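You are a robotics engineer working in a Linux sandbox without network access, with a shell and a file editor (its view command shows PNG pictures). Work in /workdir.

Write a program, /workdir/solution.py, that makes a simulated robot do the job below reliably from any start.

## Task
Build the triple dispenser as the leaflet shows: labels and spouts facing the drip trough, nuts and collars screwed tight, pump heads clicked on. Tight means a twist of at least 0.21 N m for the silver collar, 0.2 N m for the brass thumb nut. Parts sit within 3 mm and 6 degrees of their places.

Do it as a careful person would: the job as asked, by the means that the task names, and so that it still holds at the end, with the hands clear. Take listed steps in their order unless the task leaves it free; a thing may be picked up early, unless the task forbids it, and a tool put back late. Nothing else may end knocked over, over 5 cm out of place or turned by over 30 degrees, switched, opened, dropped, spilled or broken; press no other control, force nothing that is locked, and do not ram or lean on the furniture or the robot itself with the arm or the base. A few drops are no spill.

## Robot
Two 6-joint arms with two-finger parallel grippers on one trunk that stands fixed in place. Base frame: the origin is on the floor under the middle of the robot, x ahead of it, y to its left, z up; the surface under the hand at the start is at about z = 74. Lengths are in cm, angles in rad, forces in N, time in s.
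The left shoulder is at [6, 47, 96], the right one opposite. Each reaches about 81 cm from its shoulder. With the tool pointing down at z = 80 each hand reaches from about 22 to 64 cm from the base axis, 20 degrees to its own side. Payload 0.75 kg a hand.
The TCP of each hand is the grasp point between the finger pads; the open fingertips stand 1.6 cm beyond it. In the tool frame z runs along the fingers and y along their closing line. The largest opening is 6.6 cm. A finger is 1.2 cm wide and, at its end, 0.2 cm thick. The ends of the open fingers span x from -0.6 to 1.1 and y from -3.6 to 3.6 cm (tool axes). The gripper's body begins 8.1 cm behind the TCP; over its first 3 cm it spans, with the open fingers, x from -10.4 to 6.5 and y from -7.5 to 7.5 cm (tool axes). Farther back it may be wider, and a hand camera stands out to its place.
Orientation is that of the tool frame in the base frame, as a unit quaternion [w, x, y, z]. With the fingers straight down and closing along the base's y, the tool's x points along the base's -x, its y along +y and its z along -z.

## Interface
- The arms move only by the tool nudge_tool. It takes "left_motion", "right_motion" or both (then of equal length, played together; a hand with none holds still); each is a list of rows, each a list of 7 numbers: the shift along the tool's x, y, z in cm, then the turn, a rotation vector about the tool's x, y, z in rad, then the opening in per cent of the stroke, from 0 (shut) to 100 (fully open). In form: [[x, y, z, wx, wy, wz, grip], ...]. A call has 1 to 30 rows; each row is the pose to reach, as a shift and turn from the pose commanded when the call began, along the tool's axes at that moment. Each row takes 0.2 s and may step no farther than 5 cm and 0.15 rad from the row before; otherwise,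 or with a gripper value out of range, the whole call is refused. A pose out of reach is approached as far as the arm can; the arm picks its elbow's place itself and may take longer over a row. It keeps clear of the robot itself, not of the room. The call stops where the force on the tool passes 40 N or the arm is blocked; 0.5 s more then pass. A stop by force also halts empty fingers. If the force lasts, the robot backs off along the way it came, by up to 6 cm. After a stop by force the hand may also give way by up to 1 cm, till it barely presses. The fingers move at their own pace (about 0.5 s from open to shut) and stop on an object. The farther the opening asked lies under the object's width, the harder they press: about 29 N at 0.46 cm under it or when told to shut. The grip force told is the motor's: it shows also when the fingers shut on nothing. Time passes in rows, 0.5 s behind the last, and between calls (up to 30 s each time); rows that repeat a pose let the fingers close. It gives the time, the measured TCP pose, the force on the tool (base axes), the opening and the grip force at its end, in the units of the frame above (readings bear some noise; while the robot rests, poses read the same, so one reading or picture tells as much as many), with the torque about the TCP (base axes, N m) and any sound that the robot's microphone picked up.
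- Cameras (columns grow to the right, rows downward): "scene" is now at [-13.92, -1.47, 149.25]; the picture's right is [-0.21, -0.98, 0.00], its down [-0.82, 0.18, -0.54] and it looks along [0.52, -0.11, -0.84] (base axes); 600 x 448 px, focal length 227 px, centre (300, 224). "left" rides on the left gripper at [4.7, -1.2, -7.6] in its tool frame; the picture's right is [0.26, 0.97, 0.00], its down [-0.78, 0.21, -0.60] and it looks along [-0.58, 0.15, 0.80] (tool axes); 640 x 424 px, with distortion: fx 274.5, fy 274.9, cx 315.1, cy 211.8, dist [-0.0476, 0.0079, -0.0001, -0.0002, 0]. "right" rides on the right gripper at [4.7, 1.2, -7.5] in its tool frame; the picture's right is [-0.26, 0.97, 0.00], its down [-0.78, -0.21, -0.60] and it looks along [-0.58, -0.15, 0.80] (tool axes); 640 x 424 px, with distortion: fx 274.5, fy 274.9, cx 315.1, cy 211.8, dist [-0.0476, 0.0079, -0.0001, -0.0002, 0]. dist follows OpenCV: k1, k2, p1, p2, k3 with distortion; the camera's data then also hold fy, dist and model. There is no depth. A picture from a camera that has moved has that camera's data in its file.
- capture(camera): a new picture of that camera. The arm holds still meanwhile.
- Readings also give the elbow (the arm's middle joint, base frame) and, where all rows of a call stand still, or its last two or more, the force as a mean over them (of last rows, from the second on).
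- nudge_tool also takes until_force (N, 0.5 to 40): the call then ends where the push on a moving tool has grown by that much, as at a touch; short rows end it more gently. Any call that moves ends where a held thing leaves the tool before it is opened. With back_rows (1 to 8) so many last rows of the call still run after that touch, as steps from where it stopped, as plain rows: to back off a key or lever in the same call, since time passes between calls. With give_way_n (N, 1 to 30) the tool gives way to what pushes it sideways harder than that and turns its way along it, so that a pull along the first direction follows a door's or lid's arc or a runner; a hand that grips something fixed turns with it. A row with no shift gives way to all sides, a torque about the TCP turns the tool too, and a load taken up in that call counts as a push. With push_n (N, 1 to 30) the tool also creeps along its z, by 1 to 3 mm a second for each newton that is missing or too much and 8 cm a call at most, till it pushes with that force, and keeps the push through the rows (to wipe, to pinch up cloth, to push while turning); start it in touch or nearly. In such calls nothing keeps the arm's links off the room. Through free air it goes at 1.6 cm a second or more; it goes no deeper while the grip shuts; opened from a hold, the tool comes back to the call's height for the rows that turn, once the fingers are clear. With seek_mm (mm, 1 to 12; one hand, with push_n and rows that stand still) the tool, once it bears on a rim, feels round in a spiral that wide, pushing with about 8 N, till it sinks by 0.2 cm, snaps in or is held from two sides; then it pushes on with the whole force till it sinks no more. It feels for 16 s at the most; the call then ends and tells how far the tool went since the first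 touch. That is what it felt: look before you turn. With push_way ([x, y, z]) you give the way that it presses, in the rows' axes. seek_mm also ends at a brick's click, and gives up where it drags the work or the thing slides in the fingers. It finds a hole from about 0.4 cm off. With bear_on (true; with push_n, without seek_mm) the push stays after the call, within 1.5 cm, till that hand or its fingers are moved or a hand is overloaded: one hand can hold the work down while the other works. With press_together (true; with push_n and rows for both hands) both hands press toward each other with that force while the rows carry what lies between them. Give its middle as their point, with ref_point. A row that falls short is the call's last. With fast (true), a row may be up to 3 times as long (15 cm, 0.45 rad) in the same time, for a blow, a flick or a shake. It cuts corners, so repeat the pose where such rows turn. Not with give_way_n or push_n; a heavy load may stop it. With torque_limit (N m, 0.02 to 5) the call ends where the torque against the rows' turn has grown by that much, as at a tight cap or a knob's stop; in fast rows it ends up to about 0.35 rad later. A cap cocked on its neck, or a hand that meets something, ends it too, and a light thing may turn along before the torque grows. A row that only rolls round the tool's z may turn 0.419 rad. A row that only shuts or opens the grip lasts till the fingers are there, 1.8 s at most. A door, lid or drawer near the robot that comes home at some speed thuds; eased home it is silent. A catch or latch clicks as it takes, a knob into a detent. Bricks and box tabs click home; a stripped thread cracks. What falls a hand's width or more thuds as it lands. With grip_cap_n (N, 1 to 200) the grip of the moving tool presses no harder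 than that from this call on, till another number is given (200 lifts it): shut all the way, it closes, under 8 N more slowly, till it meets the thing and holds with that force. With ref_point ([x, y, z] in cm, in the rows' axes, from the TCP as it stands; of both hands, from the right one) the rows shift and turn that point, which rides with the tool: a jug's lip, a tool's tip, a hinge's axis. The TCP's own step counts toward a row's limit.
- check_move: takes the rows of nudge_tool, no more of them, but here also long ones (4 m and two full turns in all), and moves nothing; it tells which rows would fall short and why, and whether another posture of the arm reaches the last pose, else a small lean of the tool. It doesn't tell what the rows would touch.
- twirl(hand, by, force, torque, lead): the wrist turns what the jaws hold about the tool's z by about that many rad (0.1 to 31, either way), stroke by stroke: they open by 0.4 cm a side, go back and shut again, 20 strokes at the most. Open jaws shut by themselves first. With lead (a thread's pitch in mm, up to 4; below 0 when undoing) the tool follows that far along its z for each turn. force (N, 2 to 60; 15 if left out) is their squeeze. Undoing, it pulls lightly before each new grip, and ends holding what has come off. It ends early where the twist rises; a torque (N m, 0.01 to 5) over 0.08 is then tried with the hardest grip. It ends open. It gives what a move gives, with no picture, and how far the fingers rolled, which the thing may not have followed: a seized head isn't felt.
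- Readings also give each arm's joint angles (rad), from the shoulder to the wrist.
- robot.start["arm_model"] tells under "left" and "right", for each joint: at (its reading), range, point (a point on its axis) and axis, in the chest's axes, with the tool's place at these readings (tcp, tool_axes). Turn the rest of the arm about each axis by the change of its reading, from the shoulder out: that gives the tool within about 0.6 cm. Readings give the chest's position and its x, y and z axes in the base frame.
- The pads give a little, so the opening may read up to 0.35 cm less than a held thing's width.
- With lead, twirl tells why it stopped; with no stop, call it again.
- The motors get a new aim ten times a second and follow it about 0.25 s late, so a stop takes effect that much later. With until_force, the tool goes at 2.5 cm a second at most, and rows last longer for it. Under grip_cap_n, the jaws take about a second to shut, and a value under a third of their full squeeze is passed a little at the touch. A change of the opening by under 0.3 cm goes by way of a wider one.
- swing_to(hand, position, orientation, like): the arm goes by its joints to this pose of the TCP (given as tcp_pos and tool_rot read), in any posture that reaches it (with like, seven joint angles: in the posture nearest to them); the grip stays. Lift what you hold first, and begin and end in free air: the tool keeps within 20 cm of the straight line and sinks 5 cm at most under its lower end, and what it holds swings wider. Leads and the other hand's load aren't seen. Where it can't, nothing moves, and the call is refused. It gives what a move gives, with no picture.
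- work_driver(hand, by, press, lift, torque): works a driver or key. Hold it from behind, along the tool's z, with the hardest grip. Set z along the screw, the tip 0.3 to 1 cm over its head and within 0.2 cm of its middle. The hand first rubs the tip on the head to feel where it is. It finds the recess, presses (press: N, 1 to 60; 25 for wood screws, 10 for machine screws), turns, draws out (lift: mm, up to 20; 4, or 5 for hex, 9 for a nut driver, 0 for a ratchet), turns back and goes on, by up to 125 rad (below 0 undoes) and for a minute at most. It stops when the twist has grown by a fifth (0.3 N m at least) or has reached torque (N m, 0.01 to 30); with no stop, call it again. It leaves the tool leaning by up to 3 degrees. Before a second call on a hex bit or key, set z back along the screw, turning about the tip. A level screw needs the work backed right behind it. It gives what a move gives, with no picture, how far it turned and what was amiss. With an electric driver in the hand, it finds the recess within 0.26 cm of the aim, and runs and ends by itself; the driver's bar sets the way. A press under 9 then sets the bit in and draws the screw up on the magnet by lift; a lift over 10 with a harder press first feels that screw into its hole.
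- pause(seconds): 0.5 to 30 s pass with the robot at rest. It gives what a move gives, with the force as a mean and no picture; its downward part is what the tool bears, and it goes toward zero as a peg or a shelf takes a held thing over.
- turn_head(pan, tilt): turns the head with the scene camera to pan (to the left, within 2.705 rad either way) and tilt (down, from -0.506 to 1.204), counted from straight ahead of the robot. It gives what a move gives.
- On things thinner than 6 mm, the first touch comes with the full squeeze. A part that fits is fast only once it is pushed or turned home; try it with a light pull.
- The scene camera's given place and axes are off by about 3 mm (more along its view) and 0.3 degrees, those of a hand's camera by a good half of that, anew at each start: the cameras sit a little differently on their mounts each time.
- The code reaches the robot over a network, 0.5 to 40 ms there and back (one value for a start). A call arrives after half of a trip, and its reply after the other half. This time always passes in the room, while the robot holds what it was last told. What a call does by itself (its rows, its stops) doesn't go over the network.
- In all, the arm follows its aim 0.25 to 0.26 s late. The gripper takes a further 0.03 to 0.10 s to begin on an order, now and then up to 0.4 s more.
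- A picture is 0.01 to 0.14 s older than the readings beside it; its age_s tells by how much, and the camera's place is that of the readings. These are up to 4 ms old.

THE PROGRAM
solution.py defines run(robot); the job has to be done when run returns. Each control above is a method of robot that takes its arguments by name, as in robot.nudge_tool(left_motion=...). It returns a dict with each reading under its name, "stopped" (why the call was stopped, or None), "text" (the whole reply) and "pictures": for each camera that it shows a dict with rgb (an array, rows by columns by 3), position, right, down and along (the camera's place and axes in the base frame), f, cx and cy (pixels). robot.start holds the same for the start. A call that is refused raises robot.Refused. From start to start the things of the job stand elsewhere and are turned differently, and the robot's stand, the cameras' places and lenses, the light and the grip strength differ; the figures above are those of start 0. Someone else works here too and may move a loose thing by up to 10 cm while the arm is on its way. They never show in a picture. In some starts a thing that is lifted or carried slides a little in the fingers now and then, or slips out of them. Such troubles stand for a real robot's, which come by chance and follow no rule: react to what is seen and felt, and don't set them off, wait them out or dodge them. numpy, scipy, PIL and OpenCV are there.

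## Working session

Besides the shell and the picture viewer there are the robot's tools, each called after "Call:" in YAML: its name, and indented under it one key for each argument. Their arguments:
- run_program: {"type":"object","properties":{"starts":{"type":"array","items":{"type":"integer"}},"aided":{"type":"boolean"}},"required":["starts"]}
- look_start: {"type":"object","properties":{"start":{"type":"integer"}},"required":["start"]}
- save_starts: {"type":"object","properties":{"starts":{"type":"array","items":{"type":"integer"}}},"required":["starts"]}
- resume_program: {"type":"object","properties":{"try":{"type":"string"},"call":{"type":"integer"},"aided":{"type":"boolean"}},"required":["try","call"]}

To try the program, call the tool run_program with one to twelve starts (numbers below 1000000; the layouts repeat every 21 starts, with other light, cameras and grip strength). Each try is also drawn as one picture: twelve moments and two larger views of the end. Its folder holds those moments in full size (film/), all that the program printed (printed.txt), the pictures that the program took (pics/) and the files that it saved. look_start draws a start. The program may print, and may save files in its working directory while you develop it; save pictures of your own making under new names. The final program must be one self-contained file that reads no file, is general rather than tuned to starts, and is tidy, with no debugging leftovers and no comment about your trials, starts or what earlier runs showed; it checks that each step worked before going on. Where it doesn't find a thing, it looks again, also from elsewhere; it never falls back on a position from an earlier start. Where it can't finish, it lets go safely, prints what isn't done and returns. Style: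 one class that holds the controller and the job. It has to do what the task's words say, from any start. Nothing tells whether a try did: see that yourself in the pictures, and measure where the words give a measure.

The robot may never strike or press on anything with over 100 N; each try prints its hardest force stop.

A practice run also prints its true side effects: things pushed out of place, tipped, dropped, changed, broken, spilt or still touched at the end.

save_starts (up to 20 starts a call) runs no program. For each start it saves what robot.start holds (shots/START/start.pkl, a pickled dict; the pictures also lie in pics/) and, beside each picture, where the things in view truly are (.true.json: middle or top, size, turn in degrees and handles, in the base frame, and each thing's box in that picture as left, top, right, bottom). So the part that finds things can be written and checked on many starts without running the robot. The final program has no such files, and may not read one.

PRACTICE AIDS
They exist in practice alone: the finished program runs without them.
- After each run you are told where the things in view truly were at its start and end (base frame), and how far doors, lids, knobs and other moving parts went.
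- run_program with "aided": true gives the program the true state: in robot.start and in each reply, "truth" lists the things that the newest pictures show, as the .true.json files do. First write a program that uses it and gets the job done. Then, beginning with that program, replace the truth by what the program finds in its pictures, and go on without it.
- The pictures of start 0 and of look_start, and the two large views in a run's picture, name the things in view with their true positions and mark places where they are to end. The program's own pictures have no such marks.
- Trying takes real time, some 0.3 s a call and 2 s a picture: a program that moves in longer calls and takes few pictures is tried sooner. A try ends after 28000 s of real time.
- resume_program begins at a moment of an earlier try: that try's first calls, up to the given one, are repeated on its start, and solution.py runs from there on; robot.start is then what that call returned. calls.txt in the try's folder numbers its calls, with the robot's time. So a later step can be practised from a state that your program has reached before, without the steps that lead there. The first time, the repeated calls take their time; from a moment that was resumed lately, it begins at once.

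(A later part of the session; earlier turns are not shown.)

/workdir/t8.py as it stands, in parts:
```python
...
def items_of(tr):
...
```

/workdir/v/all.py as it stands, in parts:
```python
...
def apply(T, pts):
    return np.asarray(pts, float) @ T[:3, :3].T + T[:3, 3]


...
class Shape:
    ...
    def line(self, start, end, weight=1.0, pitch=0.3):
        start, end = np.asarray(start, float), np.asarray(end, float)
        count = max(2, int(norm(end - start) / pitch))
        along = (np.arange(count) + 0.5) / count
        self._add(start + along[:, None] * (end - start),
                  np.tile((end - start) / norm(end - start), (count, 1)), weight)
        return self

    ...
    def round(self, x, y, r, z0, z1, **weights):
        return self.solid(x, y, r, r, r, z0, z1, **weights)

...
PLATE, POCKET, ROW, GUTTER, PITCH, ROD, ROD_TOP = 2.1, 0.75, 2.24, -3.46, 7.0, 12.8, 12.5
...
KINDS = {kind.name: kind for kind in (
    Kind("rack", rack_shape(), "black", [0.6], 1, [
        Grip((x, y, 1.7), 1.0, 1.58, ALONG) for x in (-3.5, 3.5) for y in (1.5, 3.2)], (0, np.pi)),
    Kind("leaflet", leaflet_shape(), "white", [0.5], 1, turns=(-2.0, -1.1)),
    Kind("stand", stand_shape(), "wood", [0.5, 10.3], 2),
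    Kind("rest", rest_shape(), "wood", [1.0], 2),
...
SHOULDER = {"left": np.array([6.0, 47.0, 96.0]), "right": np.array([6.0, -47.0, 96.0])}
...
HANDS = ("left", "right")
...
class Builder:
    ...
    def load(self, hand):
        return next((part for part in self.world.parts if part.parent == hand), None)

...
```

```bash
cd /workdir && cat src/f_world.py
```

```text
# ------------------------------------------------------------------ the gripper's shape

def finger_hulls(width):
    """Blade and knuckle of both fingers as hulls of points, in the tool's frame."""
    blade = [(x, y, 1.58 - d) for d in (0, 4.5) for x in (-0.17 - 0.357 * d, 0.8 + 0.205 * d)
             for y in (0.098 * d, 0.24 + 0.424 * d)]
    side = [(1.8 + 0.97 * np.cos(a), -4.52 + 0.97 * np.sin(a)) for a in np.arange(12) * np.pi / 6]
    knuckle = [(x, y, z) for x, z in side + [(-1.78, -2.9), (-2.5, -5.5), (1.42, -7.2)] for y in (0.58, 2.75)]
    return [(np.array(hull) + (0, width / 2, 0)) * (1, sign, 1) for hull in (blade, knuckle) for sign in (1, -1)]


def finger_edges(width):
    shape = Shape()
    for sign in (1, -1):
        y = width / 2
        shape.line((-0.237, sign * (y + 0.02), 1.375), (-1.237, sign * (y + 0.294), -1.425), pitch=0.2)
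        shape.line((0.843, sign * (y + 0.324), 1.375), (1.253, sign * (y + 1.172), -0.625), pitch=0.15)
        shape.line((0, sign * y, 1.575), (0.65, sign * y, 1.575), pitch=0.08)
    return shape


def arm_hulls(hand, reading):
    """Rough hulls of an arm's gripper, forearm and upper arm."""
    tool, q = reading.pose, reading.joints
    cube = np.array([(x, y, z) for x in (-1, 1) for y in (-1, 1) for z in (-1, 1)], float)
    wrist = apply(tool, (0, 0, -HAND))
    elbow = SHOULDER[hand] + UPPER * (turn((0, 0, q[0])) @ turn((0, q[1] + CRANK, 0)))[:, 2]
    boxes = [((0, 0, -9), (3, 8.5, 2.5)), ((-2.3, 0, -11), (9.5, 3.2, 4)), ((0, 0, -17), (4.5, 4.5, 6))]
    return ([apply(tool, hull * (1.1, 1.1, 1) + (0, 0, 0.4)) for hull in finger_hulls(reading.width)]
            + [apply(tool, np.array(middle) + cube * half) for middle, half in boxes]
            + [np.vstack([a + 5 * cube, b + 5 * cube]) for a, b in ((wrist, elbow), (elbow, SHOULDER[hand]))])


class Reading:
    """What one arm's motors tell."""

    def __init__(self, hand, reply):
        w, x, y, z = reply[hand + "_tool_rot"]
        self.pose = pose(reply[hand + "_tcp_pos"], Rotation.from_quat([x, y, z, w]).as_matrix())
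        self.joints = joints_of(hand, reply[hand + "_joint angles"])
        self.width = reply[hand + "_grip_width"]
        self.force = np.array(reply[hand + "_ft_force"], float)


# ------------------------------------------------------------------ where things are

HANDS = ("left", "right")
ARM_ERROR = np.r_[[0.35] * 3, [0.045] * 3, [0.007] * 6, [0.004] * 9, [0.00025] * 9]
DRIFT = np.r_[[0.07] * 3, [0.003] * 3]
STANDING = (0.5, 0.5, 0.01, 0.001, 0.001, 0.05)
SEATED = (0.08, 0.08, 0.03, 0.004, 0.004, 0.015)


class Part:
    """A thing, at a pose on its parent: the table (None), another part, or a hand's name."""

    def __init__(self, kind, slot):
        self.kind, self.name, self.shape, self.slot = kind, kind.name, kind.shape, slot
        self.parent, self.local = None, np.eye(4)
        self.faces = np.zeros(4)
        self.fitted = False


def carry(rot, origin, pivot):
    """Takes a step along the axes rot about origin to the base's axes and another pivot."""
    out = np.zeros((6, 6))
    out[:3, :3] = out[3:, 3:] = rot
    out[:3, 3:] = np.cross(rot.T, pivot - origin).T
    return out


class World:
    """A Kalman filter over the parts' poses, the cameras' mounts and the errors of the arms' readings."""

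    def __init__(self):
        self.parts, self.readings, self.table = [], {}, None
        self.mean, self.cov = np.zeros(0), np.zeros((0, 0))
        self.error = {hand: self.new_slot(np.r_[ARM_ERROR, DRIFT]) for hand in HANDS}
        self.mount = {hand: self.new_slot([0.15] * 3 + [0.003] * 3) for hand in HANDS}
        self.mount["scene"] = self.new_slot([0.3, 0.3, 0.5] + [0.005] * 3)

    def new_slot(self, spread):
        start = len(self.mean)
        self.mean = np.r_[self.mean, np.zeros(len(spread))]
        self.cov = np.pad(self.cov, (0, len(spread)))
        self.cov[start:, start:] = np.diag(np.square(spread))
        return slice(start, len(self.mean))

    def add(self, kind, T, parent=None, spread=STANDING):
        part = Part(kind, self.new_slot(np.zeros(6)))
        self.parts.append(part)
        self.put(part, T, parent, spread)
        return part

    def from_edge(self, spots):
        """How far spots (x, y) lie inside the table's edge."""
        middle = self.table.mean(0)
        halves = (self.table[1:3] - self.table[:2]) / 2
        return np.minimum(*(norm(half) - np.abs((spots - middle) @ half) / norm(half) for half in halves))

    def named(self, name):
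        return [part for part in self.parts if part.name == name]

    def put(self, part, T, parent=None, spread=STANDING):
        """Forgets where a part was; it is now at the base pose T, riding on parent."""
        part.parent, part.local = parent, inv(self.frame(parent)) @ T
        self.mean[part.slot] = 0
        self.cov[part.slot, :] = self.cov[:, part.slot] = 0
        self.loosen(part, spread)

    def loosen(self, part, spread, about=None):
        """Allows for a move of the part along and about the axes of a pose (else the base's axes at the part)."""
        here, rot = self.place(part)[:3, 3], self.frame(part.parent)[:3, :3]
        about = pose(here) if about is None else about
        mix = carry(rot.T, 0 * here, 0 * here) @ carry(about[:3, :3], about[:3, 3], here) * spread
        self.cov[part.slot, part.slot] += mix @ mix.T

    def note(self, hand, reading):
        """Takes an arm's new reading; the part of its error that is bound to the posture fades."""
        if hand in self.readings:
            moved = gap(self.readings[hand].pose, reading.pose)
            kept = np.exp(-norm(moved[:3]) / 30 - norm(moved[3:]) / 1.5)
            drift = slice(self.error[hand].stop - 6, self.error[hand].stop)
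            self.mean[drift] *= kept
            self.cov[drift, :] *= kept
            self.cov[:, drift] *= kept
            self.cov[drift, drift] += np.diag((1 - kept ** 2) * DRIFT ** 2)
        self.readings[hand] = reading

    @staticmethod
    def error_basis(hand, T, joints):
        away = T[:3, 3] - (42, 0.45 * SHOULDER[hand][1], 85)
        return np.hstack([np.eye(6), jacobian(hand, joints), np.kron(np.eye(6), away), np.eye(6)])

    def tool(self, hand):
        """The tool's true pose."""
        now = self.readings[hand]
        return stepped(now.pose, self.error_basis(hand, now.pose, now.joints) @ self.mean[self.error[hand]])

    def as_read(self, hand, T):
        """What the arm will read when the tool truly is at T."""
        joints = joints_for(hand, T)
        joints = self.readings[hand].joints if joints is None else joints
        return stepped(T, -self.error_basis(hand, T, joints) @ self.mean[self.error[hand]])

    def frame(self, parent):
        if parent is None:
            return np.eye(4)
        return self.tool(parent) if parent in HANDS else self.place(parent)

    def place(self, part):
        """The part's pose in the base frame."""
        return self.frame(part.parent) @ stepped(part.local, self.mean[part.slot])

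    def sway(self, body, pivot):
        """The step of a part or tool about a pivot for each change of the filter's state."""
        out = np.zeros((6, len(self.mean)))
        while isinstance(body, Part):
            out[:, body.slot] = carry(self.frame(body.parent)[:3, :3], self.place(body)[:3, 3], pivot)
            body = body.parent
        if body is not None:
            now = self.readings[body]
            out[:, self.error[body]] = carry(np.eye(3), now.pose[:3, 3], pivot) @ self.error_basis(body, now.pose, now.joints)
        return out

    def aim(self, view):
        """Gives the view its true pose; returns the camera's step for each change of the state."""
        slot = self.mount[view.camera]
        if view.camera == "scene":
            view.T, rot, out = stepped(view.given, self.mean[slot]), np.eye(3), self.sway(None, None)
        else:
            if self.readings[view.camera] is not view.reading:
                self.note(view.camera, view.reading)
            tool = self.tool(view.camera)
            view.T, rot = tool @ stepped(inv(view.reading.pose) @ view.given, self.mean[slot]), tool[:3, :3]
            out = self.sway(view.camera, view.T[:3, 3])
        out[:, slot] = carry(rot, np.zeros(3), np.zeros(3))
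        return out

    def view(self, picture, camera):
        """The picture as a view, with the arms masked."""
        view = View(picture, camera, self.readings.get(camera))
        self.aim(view)
        for hand in HANDS:
            now = self.readings[hand]
            if hand == camera:
                for hull in finger_hulls(now.width):
                    view.cover(view.free, apply(self.tool(hand), hull), 0, 3)
            else:
                for hull in arm_hulls(hand, now):
                    view.cover(view.free, hull, 0)
        return view

    def blockers(self, view, part=None, T=None, shape=None):
        """The other parts that may hide some of a part, or of a shape at T."""
        def cone(shape, T):
            corners = apply(T, shape.corners.reshape(-1, 3)) - view.T[:3, 3]
            rays = corners / np.linalg.norm(corners, axis=1, keepdims=True)
            middle = rays.mean(0) / norm(rays.mean(0))
            return middle, np.arccos(np.clip((rays @ middle).min(), -1, 1))

        way, width = cone(shape or part.shape, self.place(part) if T is None else T)
        others = [(other.shape, self.place(other)) for other in self.parts if other is not part]
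        cones = [cone(*other) for other in others]
        return [other for other, (axis, half) in zip(others, cones) if way @ axis > np.cos(min(width + half, 3))]

    def learn_mount(self, picture, hand):
        """Finds how the camera sits on the gripper from the edges of the open fingers."""
        view = View(picture, hand, self.readings[hand])
        given, step = inv(view.reading.pose) @ view.given, np.zeros(6)
        prior = np.diag(np.r_[[0.15] * 3, [0.003] * 3] ** -2)
        for reach in (14, 10, 7, 4, 3, 2):
            view.T = stepped(given, step)
            points, pixels, normals, weights = outline(view, finger_edges(view.reading.width), np.eye(4))
            offsets, clear = view.nearest_edges(pixels, normals, reach)
            sides = np.array([view.sample(view.level, pixels + (offsets + k)[:, None] * normals) for k in (-3, 3)])
            weights = 0.3 * clear * (sides.max(0) > 1.4 * sides.min(0)) / (1 + (offsets / (0.5 * reach)) ** 2) ** 2
            slope = -pull(view, points, normals, view.T[:3, 3])
            known = slope.T @ (slope * weights[:, None]) + prior
            step = step + np.linalg.solve(known, slope.T @ (weights * offsets) - prior @ step)
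        slot = self.mount[hand]
        self.mean[slot], self.cov[slot, slot] = step, np.linalg.inv(known)

    def observe(self, view, parts, hints=()):
        """Fits the edges of the parts to the view; hints are (part, pose at which it seems to be).

        Gives for each part in view the share of its edges that were found and their weight.
        """
        camera = self.aim(view)
        start = self.mean.copy()
        if hints:
            terms = []
            for part, seems in hints:
                T = self.place(part)
                points, _, normals, weights = outline(view, part.shape, seems)
                slope = pull(view, points, normals, view.T[:3, 3])
                offsets = slope @ carry(np.eye(3), T[:3, 3], view.T[:3, 3]) @ gap(T, seems)
                terms.append((self.sway(part, view.T[:3, 3]) - camera, slope, offsets, weights * 20 / (weights.sum() + 20)))
            self.weigh(terms, start)
        edges, found, terms = {}, {}, []
        for turn_no, limit in enumerate((6, 4, 3, 2, 1.6)):
            camera, eye, terms = self.aim(view), view.T[:3, 3], []
            for part in parts:
                T = self.place(part)
                if turn_no in (0, 2):
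                    points, _, normals, weights = outline(view, part.shape, T)
                    if weights.sum() >= 3:
                        points, _, normals, weights = outline(view, part.shape, T, self.blockers(view, part))
                    some = slice(None, None, 1 + len(points) // 250)
                    edges[part] = apply(inv(T), points[some]), normals[some], weights[some] * some.step
                local, normals, weights = edges[part]
                if weights.sum() < 3:
                    continue
                points = apply(T, local)
                slope, sway = pull(view, points, normals, eye), self.sway(part, eye) - camera
                scale = view.focal[0] / norm(points.mean(0) - eye)
                doubt = np.sqrt(np.median(((slope @ (sway @ self.cov @ sway.T)) * slope).sum(1)))
                reach = float(np.clip(2.5 * doubt, 1.6, limit * max(1, scale / 16)))
                offsets, clear = view.nearest_edges(view.project(points), normals, reach)
                good = weights * clear / (1 + (offsets / (0.55 * reach)) ** 2) ** 2
                found[part] = good.sum() / weights.sum(), weights.sum()
                if found[part][0] > (0.1 if turn_no < 3 else 0.25):
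                    noise = 0.35 ** 2 + (0.015 * scale) ** 2
                    terms.append((sway, slope, offsets, good / noise * 25 / (good.sum() + 25)))
            gain = self.weigh(terms, start)
        if terms:
            self.cov = self.cov - gain
            self.cov = (self.cov + self.cov.T) / 2
        for part in self.parts:
            part.local = stepped(part.local, self.mean[part.slot])
            self.mean[part.slot] = 0
        self.aim(view)
        return found

    def read_labels(self, view):
        """Gathers for each side of each bottle how much it looks like the label, from -1 to 1."""
        self.aim(view)
        across, up = (axis.ravel() for axis in np.meshgrid(np.linspace(-1.5, 1.5, 6), np.linspace(2.3, 6.4, 7)))
        for part in self.parts:
            if part.name not in BOTTLES or part.fitted:
                continue
            for side in range(4):
                T = self.place(part) @ pose(rot=turn((0, 0, side * np.pi / 2)))
                points = apply(T, np.c_[across, np.full(across.size, -2.62), up])
                way = view.T[:3, 3] - points.mean(0)
                facing = -T[:3, 1] @ way / norm(way)
                shown = view.shows(view.project(points)) & (apply(inv(view.T), points)[:, 2] > 2)
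                if facing < 0.2 or not shown.any():
                    continue
                for shape, at in self.blockers(view, part):
                    shown &= ~shape.hides(apply(inv(at), view.T[:3, 3]), apply(inv(at), points), -0.2)
                tint = view.sample(view.tint, view.project(points))[shown]
                if len(tint) > 8:
                    label = ramp(tint[:, 2], -0.6, -0.9) if part.kind.paint == "white" else ramp(np.abs(tint[:, 0]), 0.22, 0.12)
                    size = facing * shown.mean() * view.focal[0] / norm(way)
                    part.faces[side] += np.clip(3 * label.mean() - 1, -1, 1) * min(size / 2, 1)

    def weigh(self, terms, start):
        """One step of the filter from the state start; gives what it would take off the covariance."""
        if not terms:
            self.mean = start.copy()
            return None
        sway = np.vstack([term[0] for term in terms])
        known = block_diag(*(slope.T @ (slope * weights[:, None]) for _, slope, _, weights in terms))
        push = np.concatenate([slope.T @ (weights * offsets) for _, slope, offsets, weights in terms])
        spread = self.cov @ sway.T
        gain = np.linalg.solve((np.eye(len(known)) + known @ sway @ spread).T, spread.T).T
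        self.mean = start + gain @ (push + known @ sway @ (self.mean - start))
        return gain @ known @ spread.T
```

```bash
cd /workdir && cat src/h_plan.py src/i_ctrl.py src/j_see.py src/z_run.py
```

```text
# ------------------------------------------------------------------ planning

def gripper_balls(width):
    """The gripper as balls (x, y, z, radius) in the tool's frame."""
    finger = [(1.8, y, -4.5, 1.1) for y in (1.3, 2.1)]
    for d in (0.14, 0.7, 1.4, 2.2, 3.1, 4.2, 5.5, 7.0):
        r = 0.12 + 0.163 * d
        finger += [(x, 0.098 * d + r, TIP - d, r) for x in np.linspace(r - 0.17 - 0.357 * d, 0.8 + 0.205 * d - r, 3)]
    finger = np.array(finger) + (0, width / 2, 0, 0)
    rail = [(x, y, -8.8, 1.5) for x in (-0.8, 0.8) for y in np.linspace(-6.4, 6.4, 7)]
    camera = [(5.3, y, z, 1.35) for y in (-2.3, 0, 2.3) for z in (-8.4, -11)]
    housing = [(x, y, -10.9, 1.6) for x in (-9.4, -6.5, -3.5) for y in (-1.2, 1.2)] + [(-8.5, 0, -12.5, 2.6)]
    wrist = [(0, 0, z, 4) for z in (-13, -17, -21)]
    return np.vstack([finger, finger * (1, -1, 1, 1), rail, camera, housing, wrist])


class Room:
    """What stands in the way of one arm."""

    def __init__(self, world, hand, without=(), extra=()):
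        self.hand = hand
        self.things = [(part.shape, inv(world.place(part))) for part in world.parts
                       if part not in without and part.parent not in HANDS]
        self.things += [(shape, inv(T)) for shape, T in extra]

    def distance(self, points, radii=0.0, table=True, enough=3.0):
        """How far the balls are from the nearest thing, up to enough."""
        radii = np.broadcast_to(radii, len(points))
        out = np.minimum(points[:, 2] - radii - TABLE if table else np.full(len(points), enough), enough)
        for shape, back in self.things:
            local = apply(back, points)
            near = np.flatnonzero(np.maximum(shape.box[0] - local, local - shape.box[1]).max(1) < radii + enough)
            if len(near):
                out[near] = np.minimum(out[near], shape.distance(local[near]) - radii[near])
        return out

    def clearance(self, tools, width, load=None, table=True):
        """For each tool pose the room around the fingertips or the load, and around the rest of the arm."""
        balls = gripper_balls(width)
        if load is not None:
            balls = np.vstack([balls, np.c_[load, np.zeros(len(load))]])
        is_tip = np.r_[(balls[:, 2] > -1.0) | (balls[:, 3] == 0), [False] * 4]
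        points = []
        for T in tools:
            q = joints_for(self.hand, T)
            fore = turn((0, 0, q[0])) @ turn((0, q[1] + q[2], 0))[:, 2]
            points += [apply(T, balls[:, :3]), apply(T, (0, 0, -HAND)) - np.outer((5, 10, 15, 20), fore)]
        radii = np.tile(np.r_[balls[:, 3], [4] * 4], len(tools))
        room = self.distance(np.vstack(points), radii, table).reshape(len(tools), -1)
        return room[:, is_tip].min(1), room[:, ~is_tip].min(1)


def strain(hand, T, limit=60.1):
    """How awkward a tool pose is for the arm; infinite where it is not reached."""
    q = posture(hand, T)
    span = norm(apply(T, (0, 0, -HAND)) - SHOULDER[hand])
    if q is None or span > limit:
        return np.inf
    return 0.12 * max(span - 57.5, 0) ** 2 + 2 * max(0.6 - q[4], 0) + 0.5 * max(abs(q[5]) - 2.4, 0) + 0.1 * abs(q[3])


def wrist_of(T):
    return apply(T, (0, 0, -HAND))


def routes(hand, start, goal):
    """Ways from one tool pose to another, the lowest first: up, across and down."""
    relative = Rotation.from_matrix(goal[:3, :3] @ start[:3, :3].T).as_quat()
    twist = wrap(2 * np.arctan2(relative[2], relative[3]))
    rest = turn_of(turn((0, 0, -twist)) @ goal[:3, :3] @ start[:3, :3].T)
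    begin, end = wrist_of(start), wrist_of(goal)

    def raised(wrist, level):
        out = np.r_[wrist[:2], max(wrist[2], level)] - SHOULDER[hand]
        out[:2] *= min(1, np.sqrt(max(norm(wrist - SHOULDER[hand]), 59) ** 2 - out[2] ** 2) / norm(out[:2]))
        return out + SHOULDER[hand]

    for level in (0, *np.arange(min(begin[2], end[2]) + 3, 138, 3.0)):
        for spin in (twist, twist - np.sign(twist + 1e-9) * 2 * np.pi):
            keys = np.array([begin, raised(begin, level), raised(end, level), end])
            lengths = np.linalg.norm(np.diff(keys, axis=0), axis=1) + 1e-6
            lengths[1] = max(lengths[1], 25 * (abs(spin) + norm(rest)))
            marks = np.r_[0, np.cumsum(lengths)]
            tools, last = [], None
            for at in np.linspace(0, marks[-1], 2 + int(marks[-1] / 1.6)):
                share = np.clip((at - marks[1]) / lengths[1], 0, 1)
                rot = turn((0, 0, share * spin)) @ turn(share * rest) @ start[:3, :3]
                T = pose(np.array([np.interp(at, marks, keys[:, k]) for k in range(3)]) + HAND * rot[:, 2], rot)
                q = joints_for(hand, T)
                if q is None or q[4] < 0.12 or abs(q[5]) > 3.02 or (last is not None and np.abs(q - last).max() > 0.6):
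                    break
                tools.append(T)
                last = q
            else:
                yield tools
                break


class Hold:
    """One hand's grasp of a part: the grip and the tool's pose in the part's frame."""

    def __init__(self, hand, grip, tool, cost):
        self.hand, self.grip, self.tool, self.cost = hand, grip, tool, cost


def holds_of(kind, most=55):
    """Every grasp of a kind; a pitched tool costs more."""
    return [Hold(hand, grip, grip.tool(way, np.radians(pitch), lean), grip.cost + (pitch / 25) ** 2 + abs(pitch) / 40 + 8 * abs(lean))
            for grip in kind.grips for way in grip.ways for lean in grip.leans for hand in HANDS
            for pitch in (0, *(sign * p for p in range(7, most + 1, 7) for sign in (-1, 1)))]


class Station:
    """A pose at which a part is picked up or set down, with the straight rise that goes with it."""

    def __init__(self, world, part, T, rise, opening=None):
        self.part, self.T, self.rise, self.opening, self.costs = part, T, rise, opening, {}
        self.rooms = {hand: Room(world, hand, [part]) for hand in HANDS}

    def bound(self, holds):
        """A lower bound of each hold's cost here, from the reach alone."""
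        wrists = apply(self.T, np.array([wrist_of(hold.tool) for hold in holds])) - [SHOULDER[hold.hand] for hold in holds]
        span = np.maximum(np.linalg.norm(wrists, axis=1), np.linalg.norm(wrists + self.rise * UP, axis=1))
        return np.where(span > 60.1, np.inf, 0.12 * np.maximum(span - 57.5, 0) ** 2)

    def cost(self, hold):
        if hold not in self.costs:
            tools = [shifted(self.T @ hold.tool, UP * up) for up in np.linspace(0, self.rise, 3)]
            cost = max(strain(hold.hand, T) for T in tools)
            if cost < np.inf and abs(joints_for(hold.hand, tools[0])[5] - joints_for(hold.hand, tools[2])[5]) < 1:
                opening = hold.grip.width + 0.9 if self.opening is None else hold.grip.opening
                tips, body = self.rooms[hold.hand].clearance(tools, opening, table=False)
                balls = gripper_balls(opening)
                balls = balls[balls[:, 2] < -1.0]
                own = (self.part.shape.distance(apply(hold.tool, balls[:, :3])) - balls[:, 3]).min()
                low = (apply(tools[0], balls[:, :3])[:, 2] - balls[:, 3]).min() - TABLE
                body = min(body.min(), low)
                fits = tips.min() > -0.02 and body > 0.35 and own > -0.05
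                cost = cost + 0.5 * max(1.5 - body, 0) ** 2 + 2 * max(0.25 - tips.min(), 0) if fits else np.inf
            else:
                cost = np.inf
            self.costs[hold] = cost
        return self.costs[hold]


def cheapest(options, cost, limit=400):
    """The option of least cost; options are (lower bound, option)."""
    best, chosen = np.inf, None
    for count, (bound, option) in enumerate(sorted(options, key=lambda o: o[0])):
        if bound >= best - 0.05 or (count > limit and chosen is not None):
            break
        value = cost(option)
        if value < best:
            best, chosen = value, option
    return best, chosen


# ------------------------------------------------------------------ the controller and the job

class Trouble(Exception):
    """A step did not work."""


def other(hand):
    return "left" if hand == "right" else "right"


def side_of(hand):
    return 1 if hand == "left" else -1


def pitched(x, y, z, pitch=0.0, yaw=0.0):
    """A tool pose with the fingers down, pitched forward and then turned."""
    return pose((x, y, z), turn((0, 0, yaw)) @ turn((0, -pitch, 0)) @ DOWN)


class Builder:
    """Moves the arms, keeps track of the parts and builds the dispenser."""

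    def __init__(self, robot):
        self.robot, self.world = robot, World()
        self.aim, self.grip = {}, {hand: 100.0 for hand in HANDS}
        self.learned = {hand: np.zeros((2, 6)) for hand in HANDS}
        self.take(robot.start)

    # -------------------------------------------------------------- talking to the robot

    def take(self, reply):
        for hand in HANDS:
            self.world.note(hand, Reading(hand, reply))
        return reply

    def load(self, hand):
        return next((part for part in self.world.parts if part.parent == hand), None)

    def joints(self, hand):
        """The joint angles, finer than they are read."""
        now = self.world.readings[hand]
        q = joints_for(hand, now.pose)
        return now.joints if q is None else q

    def lead(self, hand, q, way):
        """How far the command has to lead joints at q that move this way (+1, -1)."""
        steady, friction = lag_of(q)
        return steady + way * friction + np.where(way > 0, *self.learned[hand])

    def anchor(self, hand):
        """Makes the commanded pose known again, in free air."""
        q = self.world.readings[hand].joints
        q = np.clip(q + lag_of(q)[0], LOWEST - 0.05, HIGHEST + 0.05)
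        T = tool_at(hand, q)
        like = np.insert(q * (-1, 1, 1, -1, 1, -1) if hand == "left" else q, 2, 0.0)
        self.take(self.robot.swing_to(hand=hand, position=T[:3, 3].tolist(), like=like.tolist(),
                                      orientation=np.roll(Rotation.from_matrix(T[:3, :3]).as_quat(), 1).tolist()))
        self.aim[hand] = T

    def play(self, hand, aims, **options):
        """Commands the poses one after the other, with more rows where a step is too long."""
        poses, last = [], self.aim[hand]
        for T in aims:
            step = gap(last, T)
            count = int(max(norm(step[:3]) / 4.8, norm(step[3:]) / 0.14)) + 1
            poses += [stepped(last, step * (k + 1) / count) for k in range(count)]
            last = T
        for first in range(0, len(poses), 30):
            back = inv(self.aim[hand])
            rows = [[*(back @ T)[:3, 3].tolist(), *turn_of((back @ T)[:3, :3]).tolist(), self.grip[hand]]
                    for T in poses[first:first + 30]]
            reply = self.take(self.robot.nudge_tool(**{hand + "_motion": rows}, **options))
            self.aim[hand] = poses[first:first + 30][-1]
            if reply["stopped"]:
                self.guess_aim(hand)
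                break
        return reply

    def guess_aim(self, hand):
        """After a call that moved the hand by itself, the command is taken to lie near the reading."""
        q = self.joints(hand)
        self.aim[hand] = tool_at(hand, q + lag_of(q)[0])

    def set_grip(self, hand, width):
        self.grip[hand] = float(np.clip(100 * width / OPEN, 0, 100))
        return self.play(hand, [self.aim[hand]] * 2)

    def capture(self, camera):
        return self.world.view(self.robot.capture(camera=camera)["pictures"][camera], camera)

    # -------------------------------------------------------------- moving

    def drive(self, hand, targets, learn=True, **options):
        """Takes the joints through the targets, leading each by its sag and friction."""
        start = q = self.joints(hand)
        aimed = joints_for(hand, self.aim[hand])
        extra = (start if aimed is None else aimed) - start - lag_of(start)[0]
        aims, ways = [], np.zeros(6)
        for target in targets:
            moves = np.abs(target - q) > 0.0012
            ways = np.where(moves, np.sign(target - q), ways)
            q = np.where(moves, target, q)
            command = q + np.where(ways != 0, self.lead(hand, q, ways), lag_of(q)[0] + extra)
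            command[2] = max(command[2], CRANK + 0.08)
            aims.append(tool_at(hand, command))
        reply = self.play(hand, aims, **options)
        if learn and not reply["stopped"]:
            short = np.clip(q - self.joints(hand), -0.01, 0.01)
            for row, way in enumerate((1, -1)):
                self.learned[hand][row] = np.clip(self.learned[hand][row] + 0.6 * short * (ways == way), -0.03, 0.03)
        return reply

    def follow(self, hand, tools, speed, learn=True, **options):
        """Moves the tool through true poses, easing in and out; speed in cm a row."""
        reads = [self.world.readings[hand].pose] + [self.world.as_read(hand, T) for T in tools]
        steps = [gap(a, b) for a, b in zip(reads, reads[1:])]
        marks = np.r_[0, np.cumsum([max(norm(s[:3]), 30 * norm(s[3:]), 1e-6) for s in steps])]
        ramp_rows = 3 if speed > 1 else 1
        count = int(np.ceil(marks[-1] / speed)) + ramp_rows - 1
        pace = np.minimum(np.minimum(np.arange(1, count + 1), np.arange(count, 0, -1) * 0.7) / ramp_rows, 1)
        targets = []
        for at in np.cumsum(pace) / pace.sum() * marks[-1]:
            k = min(np.searchsorted(marks, at - 1e-9) - 1, len(steps) - 1)
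            T = stepped(reads[k], steps[k] * (at - marks[k]) / (marks[k + 1] - marks[k]))
            span = wrist_of(T) - SHOULDER[hand]
            targets.append(joints_for(hand, shifted(T, span * min(60.35 / norm(span) - 1, 0))))
        return self.drive(hand, targets, learn, **options)

    def travel(self, hand, goal, speed=3.6):
        """Takes the tool to a true pose by the lowest way that keeps clear of everything."""
        part = self.load(hand)
        load = None if part is None else apply(part.local, part.shape.skin)
        width = max(self.world.readings[hand].width, self.grip[hand] * OPEN / 100)
        self.make_room(hand, goal)
        room, best = Room(self.world, hand), (-np.inf, None)
        start = self.world.tool(hand)
        span = wrist_of(start) - SHOULDER[hand]
        start = shifted(start, span * min(60.3 / norm(span) - 1, 0))
        for tools in routes(hand, start, goal):
            free = np.minimum(*room.clearance(tools, width, load))
            steps = np.arange(len(tools))
            wanted = np.minimum(np.minimum(free[0] - 0.2 + 0.5 * steps, free[-1] - 0.2 + 0.5 * steps[::-1]), 2.3)
            best = max(best, ((free - wanted).min(), tools), key=lambda option: option[0])
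            if best[0] >= 0:
                break
        if best[0] < -1.5:
            raise Trouble(f"the {hand} arm has no free way")
        reply = self.follow(hand, best[1][1:], speed)
        if reply["stopped"]:
            raise Trouble(f"the {hand} arm was stopped: {reply['stopped']}")

    def park(self, hand):
        self.travel(hand, pitched(27, 50 * side_of(hand), 106))

    def make_room(self, hand, goal):
        """Parks the other arm if it may be in the way."""
        far = side_of(hand) * (goal[1, 3] - self.world.tool(other(hand))[1, 3])
        if far < 38 and self.world.tool(other(hand))[1, 3] * side_of(hand) > -42:
            self.park(other(hand))

    def trim(self, hand, goal, point, within=0.05):
        """Brings a point of the tool over its place at the goal pose, and turns the tool right, by the wrist."""
        for _ in range(6):
            now = self.world.tool(hand)
            miss = np.r_[(apply(goal, point) - apply(now, point))[:2], gap(now, goal)[5]]
            if norm(miss[:2]) < within and abs(miss[2]) < 0.008:
                break
            q = self.joints(hand)
            if norm(miss[:2]) > 0.45:
                self.follow(hand, [shifted(goal, UP * (now[2, 3] - goal[2, 3]))], 0.5)
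                continue
            slope = jacobian(hand, q, apply(tool_at(hand, q), point))[[0, 1, 5], 3:]
            self.drive(hand, [q + np.r_[0, 0, 0, np.linalg.solve(slope, miss)]])
        return norm((apply(goal, point) - apply(self.world.tool(hand), point))[:2])

    # -------------------------------------------------------------- looking

    def viewpoint(self, hand, spot, distance, from_way=None, part=None):
        """A reachable tool pose whose camera sees a spot clear of the fingers, or None."""
        eye = np.array([4.72, -1.24 * side_of(hand), -7.58])
        sight = eye + distance * np.array([-0.25, 0.08 * side_of(hand), 0.965])
        room, options = Room(self.world, hand), []
        for yaw in np.radians(np.arange(-90, 91, 15)):
            for pitch in np.radians(np.arange(-10, 51, 10)):
                rot = pitched(0, 0, 0, pitch, yaw)[:3, :3]
                T = pose(spot - rot @ sight, rot)
                way = (apply(T, eye) - spot) / distance
                cost = 0.5 * abs(yaw - 0.26 * side_of(hand)) + (abs(pitch) if from_way is None else 6 * (1 - way @ from_way))
                options.append((cost + strain(hand, T, 59.5), T))

        def cost_of(option):
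            bound, T = option
            line = spot + np.outer(np.linspace(0.12, 1, 25), apply(T, eye) - spot)
            hidden = Room(self.world, hand, [part]).distance(line, table=False).min() < 0.8
            return bound + 3 * hidden if min(free.min() for free in room.clearance([T], OPEN)) > 2.5 else np.inf

        _, chosen = cheapest([(bound, (bound, T)) for bound, T in options], cost_of)
        return None if chosen is None else chosen[1]

    def look_from(self, hand, T):
        self.grip[hand] = 100.0
        self.travel(hand, T)
        return self.capture(hand)

    def survey(self):
        """Finds the table and everything on it, and learns the errors of both arms."""
        world = self.world
        for hand in HANDS:
            self.anchor(hand)
            self.follow(hand, [pitched(27, 52 * side_of(hand), 107)], 3.6)
            world.learn_mount(self.robot.capture(camera=hand)["pictures"][hand], hand)
        self.take(self.robot.turn_head(pan=0.0, tilt=0.9))
        scene = self.capture("scene")
        world.table = table_outline(scene)
        for name, area in (("rack", WHOLE_TABLE), ("leaflet", (60, 92, -35, 35))):
            found = Search(world, [scene], area).find(KINDS[name])
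            if not found:
                raise Trouble(f"the {name} is not to be seen")
            world.add(KINDS[name], found[0][1])
        rack, views = world.parts[0], [scene]
        world.observe(scene, world.parts)
        for hand in HANDS:
            side = side_of(hand)
            view = self.look_from(hand, pitched(world.place(rack)[0, 3] - 12, 14 * side, 103, 0.17, 0.1 * side))
            for step, count in ((0.008, 16), (0.004, 5)):
                turns = [(np.r_[0, 0, 0, axis * step * gain], count // gain) for axis, gain in zip(view.T[:3, :3].T, (1, 1, 2))]
                _, seems, _ = match(view, rack.shape, world.place(rack) if count > 5 else seems, turns, view.T[:3, 3])
            world.observe(view, [rack], [(rack, seems)])
            views.append(view)
            for x, y, z, pitch, yaw in SURVEY:
                self.follow(hand, [pitched(x, y * side, z, pitch, yaw * side)], 3.6)
                views.append(self.capture(hand))
                world.observe(views[-1], [rack])
        return views

    def take_stock(self, views):
        """Adds the things that the views show and that are still missing; tells whether all are known."""
        world = self.world
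        for view in views:
            world.aim(view)
        search = Search(world, views)
        for name, count in STOCK.items():
            missing = count - len(world.named(name))
            rest = pose(1.4 * UP * (name == "bar"))
            for score, T, *_ in search.find(KINDS[name], missing, rest)[:missing] if missing else ():
                if score < SURE:
                    break
                new = [world.add(KINDS[name], T)]
                if name == "stand":
                    new += [world.add(KINDS["pump"], T @ pose((5.5 * k, 0, 10.6 - FLANGE)), new[0], SEATED) for k in (-1, 0, 1)]
                if name == "bar":
                    new.append(world.add(KINDS["rest"], T @ inv(rest)))
                for part in new:
                    search.leave_out(part.shape, world.place(part))
        for view in views:
            world.observe(view, world.parts)
        for view in views:
            world.read_labels(view)
        return all(len(world.named(name)) == count for name, count in STOCK.items())


SURVEY = ((26, 20, 105, -0.05, 0.26), (33, 24, 106, 0.55, 0.26), (48, 42, 104, 0.3, 0.1), (38, 42, 106, 0.05, 0.26), (26, 46, 107, -0.05, 0.26))
```

```bash
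cd /workdir; cat exp/survey.py; cat t11.py; cat t8.py | head -60; cat build.py devlib.py; ls; ls runs
```

```text
import pickle,time,os
class Dev(Builder):
    log=[]
    def capture(self,camera):
        r=self.robot.capture(camera=camera);self.log.append(dict(h=camera,rd=dict(self.world.readings),pic=r['pictures'][camera],truth=r.get('truth')))
        return self.world.view(r['pictures'][camera],camera)
def run(robot):
    b=Dev(robot);t=time.time()
    b.survey()
    pickle.dump([{**l,'rd':{h:vars(r) for h,r in l['rd'].items()}} for l in b.log],open('log.pkl','wb'))
    print(round(time.time()-t),round(time.process_time()))
    rng=np.random.default_rng(1);out=[]
    for h in HANDS:
        s=side_of(h)
        for x,y,z,p in((34,3,100,.2),(50,30,100,0),(30,25,101,0)):
            G=pitched(x,y*s,z,p,rng.uniform(-1,1));pt=np.array([0,0,1.5]);e=lambda G:(apply(b.world.tool(h),pt)-apply(G,pt)).round(2).tolist()
            b.travel(h,shifted(G,UP*2.5));row=[e(shifted(G,UP*2.5))];b.follow(h,[G],.6);row.append(e(G));c=b.robot.pause(seconds=.5)['clock']
            b.trim(h,G,pt);row.append(e(G));row.append(round(b.robot.pause(seconds=.5)['clock']-c,1))
            for k in range(3):
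                T=b.world.tool(h);G=shifted(G,-UP*.7);b.follow(h,[shifted(T,apply(G,pt)-apply(T,pt))],.25);row.append(e(G))
            print(h[0],str(row).replace(' ','').replace('0.','.'))
import os;os.environ['OMP_NUM_THREADS']=os.environ['OPENBLAS_NUM_THREADS']='1'
from t8 import *
import time,types
cv2.setNumThreads(1)
def rd(d):
    r=Reading.__new__(Reading);r.__dict__.update(d);return r
class Replay(Builder):
    def __init__(self,log,st):
        self.log=list(log);self.world=World();self.grip={}
        self.robot=types.SimpleNamespace(capture=lambda camera:dict(pictures=st['pictures']),turn_head=lambda **k:None)
        self.st=st
        for h in HANDS: self.world.note(h,Reading(h,st))
    def take(self,r): pass
    def anchor(self,h): pass
    def follow(self,*a): pass
    def travel(self,*a): pass
    def capture(self,c):
        l=self.log.pop(0);assert l['h']==c
        for h in HANDS: self.world.note(h,rd(l['rd'][h]))
        return self.world.view(l['pic'],c)
_find=Search.find
def survey(s,run):
    log=pickle.load(open(f'runs/{run}_start{s}/log.pkl','rb'));tr=items_of(log[0]['truth']);t=time.time()
    def err(k,T,full=False):
        c=[(norm(gap(T,X)[:2]),X) for n,X in tr if n==k]
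        if not c: return '-'
        d,X=min(c,key=lambda a:a[0]);al=4 if k in BOTTLES and not full else KINDS[k].alike
        return '-' if d>4 and k in('head','collar') else f'{d:.2f}'+(f'/{np.degrees(wrap(yaw_of(T)-yaw_of(X),2*np.pi/al)):.0f}' if al else '')
    out=[]
    def find(self,kind,n=1,*a):
        c=_find(self,kind,n,*a);out.append(kind.name[:5]+':'+' '.join(f'{a[0]:.2f}'+(f'[{err(kind.name,a[1])}]' if i<n else '') for i,a in enumerate(c[:n+1])));return c
    Search.find=find
    b=Replay(log,pickle.load(open(f'shots/{s}/start.pkl','rb')));views=b.survey();W=b.world;ok=b.take_stock(views)
    print(s,ok,*out,'\n  final',*[err(p.name,W.place(p)) for p in W.parts],f't {time.time()-t:.1f}')
    print('  labels',*[f"{p.faces.round(1)} {err(p.name,W.place(p)@pose(rot=turn((0,0,p.faces.argmax()*np.pi/2))),True)}" for p in W.parts if p.name in BOTTLES])
    return W,views
if __name__=='__main__':
    for s in map(int,sys.argv[2:]): W,views=survey(s,sys.argv[1])
    sheet([cv2.resize(draw(v,[(p.shape,W.place(p)) for p in W.parts],1,.8),None,fx=.75,fy=.75,interpolation=cv2.INTER_AREA) for v in views[1:13]],4)
from ba import *
NAME={'dispenser rack':'rack','shampoo bottle':'shampoo','white pump':'pump','conditioner bottle':'conditioner','body wash bottle':'body wash','spacer sleeve':'sleeve','lock bar':'bar','drip trough':'trough','drip grid':'grid','silver collar':'collar','black pump head':'head','brass thumb nut':'nut'}
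def items_of(tr):
    out=[]
    for t in tr:
        k=NAME.get(t['name'])
        if k is None: print('?',t['name']);continue
        T=standing(*t['centre'][:2],np.radians(t['yaw']),t['foot_top_z'][0])
        if k=='head': T=T@pose((0,1.7,0))
        out.append((k,T))
    return out
if __name__=='__main__':
    S={}
    rng=np.random.default_rng(0)
    for s in(1,3,5,10,12,14,15,18):
        st,log=pickle.load(open(f'runs/008_start{s}/log.pkl','rb'))
        its=items_of(log[0]['truth']);items=[(KINDS[k].shape,T) for k,T in its]
        for l in log[:11]:
            v=View(l['pic'])
            if l['h']!='scene':
                openmask(v,l['h']);coarse(v,items);n,ok,_=fitcam(v,items)
                if ok<.5: continue
            lg=np.log(v.smooth+4);F=np.dstack([lg[...,0]-lg[...,1],lg[...,1]-lg[...,2],lg[...,1]])
            P=np.c_[rng.uniform(25,70,1500),rng.uniform(-55,55,1500),np.full(1500,74)];px=v.project(P);px=px[v.shows(px)];f=v.sample(F,px);base=np.median(f,0)
            eye=v.T[:3,3];P=P[v.shows(v.project(P))];hid=np.zeros(len(P),bool)
            for sh,T in items: hid|=sh.hides(apply(inv(T),eye),apply(inv(T),P),-.5)
            S.setdefault('table',[]).append((f-base)[~hid][:200]);S.setdefault('base',[]).append(base[None])
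            for (k,T),(sh,_) in zip(its,items):
                sol=sh.solids[-1] if k=='sleeve' else None
                P=rng.uniform((-15,-7,0),(15,7,13),(4000,3)) if k in('rack','bar','trough','grid') else rng.uniform((-3,-3,0),(3,3,13),(4000,3))
                P=P[sh.distance(P)<-.05][:60]
                if k=='sleeve': a=rng.uniform(0,7,30);P=np.c_[.8*np.cos(a),.8*np.sin(a),np.full(30,8.6)]
                if k=='pump': P=P[P[:,2]>9.5]
                P=apply(T,P)
                for s2,T2 in items:
                    if T2 is not T: P=P[~s2.hides(apply(inv(T2),eye),apply(inv(T2),P),-.3)]
                px=v.project(P);px=px[v.shows(px)]
                if len(px): S.setdefault(k,[]).append(v.sample(F,px)-base)
    for k,f in S.items():
        f=np.vstack(f);print(f'{k:12}',*[np.percentile(f[:,i],[3,15,50,85,97]).round(2) for i in range(3)])
import glob,sys
parts=sorted(glob.glob('/workdir/src/[a-z]_*.py'))
src=''.join(open(f).read() for f in parts)
for extra in sys.argv[1:]: src+='\n\n'+open(extra).read()
open('/workdir/solution.py','w').write(src)
import pickle,json,sys,glob
_src=''.join(open(f).read() for f in sorted(glob.glob('/workdir/src/[a-z]_*.py')))
exec(compile(_src,'/workdir/v/all.py','exec'))
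open('/workdir/v/all.py','w').write(_src)
ba.py
build.py
cam.py
devlib.py
exp
pics
runs
sheet.py
shots
show.py
solution.py
src
start0
t1.py
t10.py
t11.py
t1shapes.py
t2.py
t3.py
t4.py
t5.py
t6.py
t7.py
t8.py
t9.py
v
002_start1
003_start0
004_start0
005_start0
006_start0
007_start0
007_start3
008_start1
008_start10
008_start12
008_start14
008_start15
008_start18
008_start3
008_start5
009_start10
009_start14
009_start15
009_start3
```

View /workdir/start0/pics/000_scene.png

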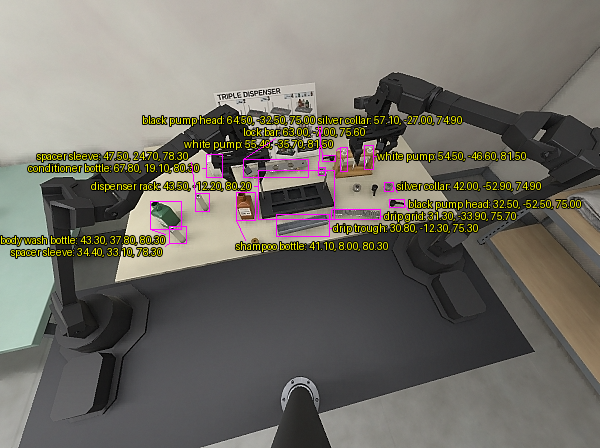

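```bash
cd /workdir && cat > t12.py <<'EOF'
import os;os.environ['OMP_NUM_THREADS']='1'
from t8 import *
import json
ims=[]
for s in range(20):
    tr={}
    for f in glob.glob(f'shots/{s}/pics/*.true.json'):
        d=json.load(open(f));d=d if isinstance(d,list) else d.get('things',d)
        for t in d: tr[(t['name'],tuple(np.round(t['centre'],0)))]=t
    im=np.full((200,400,3),255,np.uint8);px=lambda p:np.c_[200-3*p[:,1],255-3*p[:,0]].round().astype(np.int32)
    for h in HANDS: cv2.circle(im,tuple(px(SHOULDER[h][None])[0].tolist()),int(58*3),(200,200,255),1)
    cv2.polylines(im,[px(np.array([[25,-20.3],[25,9.3],[37.5,9.3],[37.5,-20.3]]))],True,(0,200,0),1)
    for k,T in items_of(list(tr.values())):
        col={'rack':(60,60,60),'shampoo':(30,90,160),'conditioner':(200,200,200),'body wash':(40,150,40),'head':(0,0,0),'collar':(255,0,0),'sleeve':(255,0,255),'nut':(0,200,255),'pump':(0,128,255)}.get(k,(160,130,130))
        for c in apply(T,KINDS[k].shape.corners): cv2.fillConvexPoly(im,cv2.convexHull(px(c)),col)
        if k=='rack': cv2.line(im,*[tuple(p.tolist()) for p in px(apply(T,[(-10,GUTTER,0),(10,GUTTER,0)]))],(255,255,255),2)
    cv2.putText(im,str(s),(4,16),0,.6,(0,0,200),2);im[-1]=im[:,-1]=0;ims.append(im)
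cv2.imwrite('v/a.png',np.vstack([np.hstack(ims[i:i+4]) for i in range(0,20,4)]))
EOF
python3 t12.py
```

```text
(no output)
```

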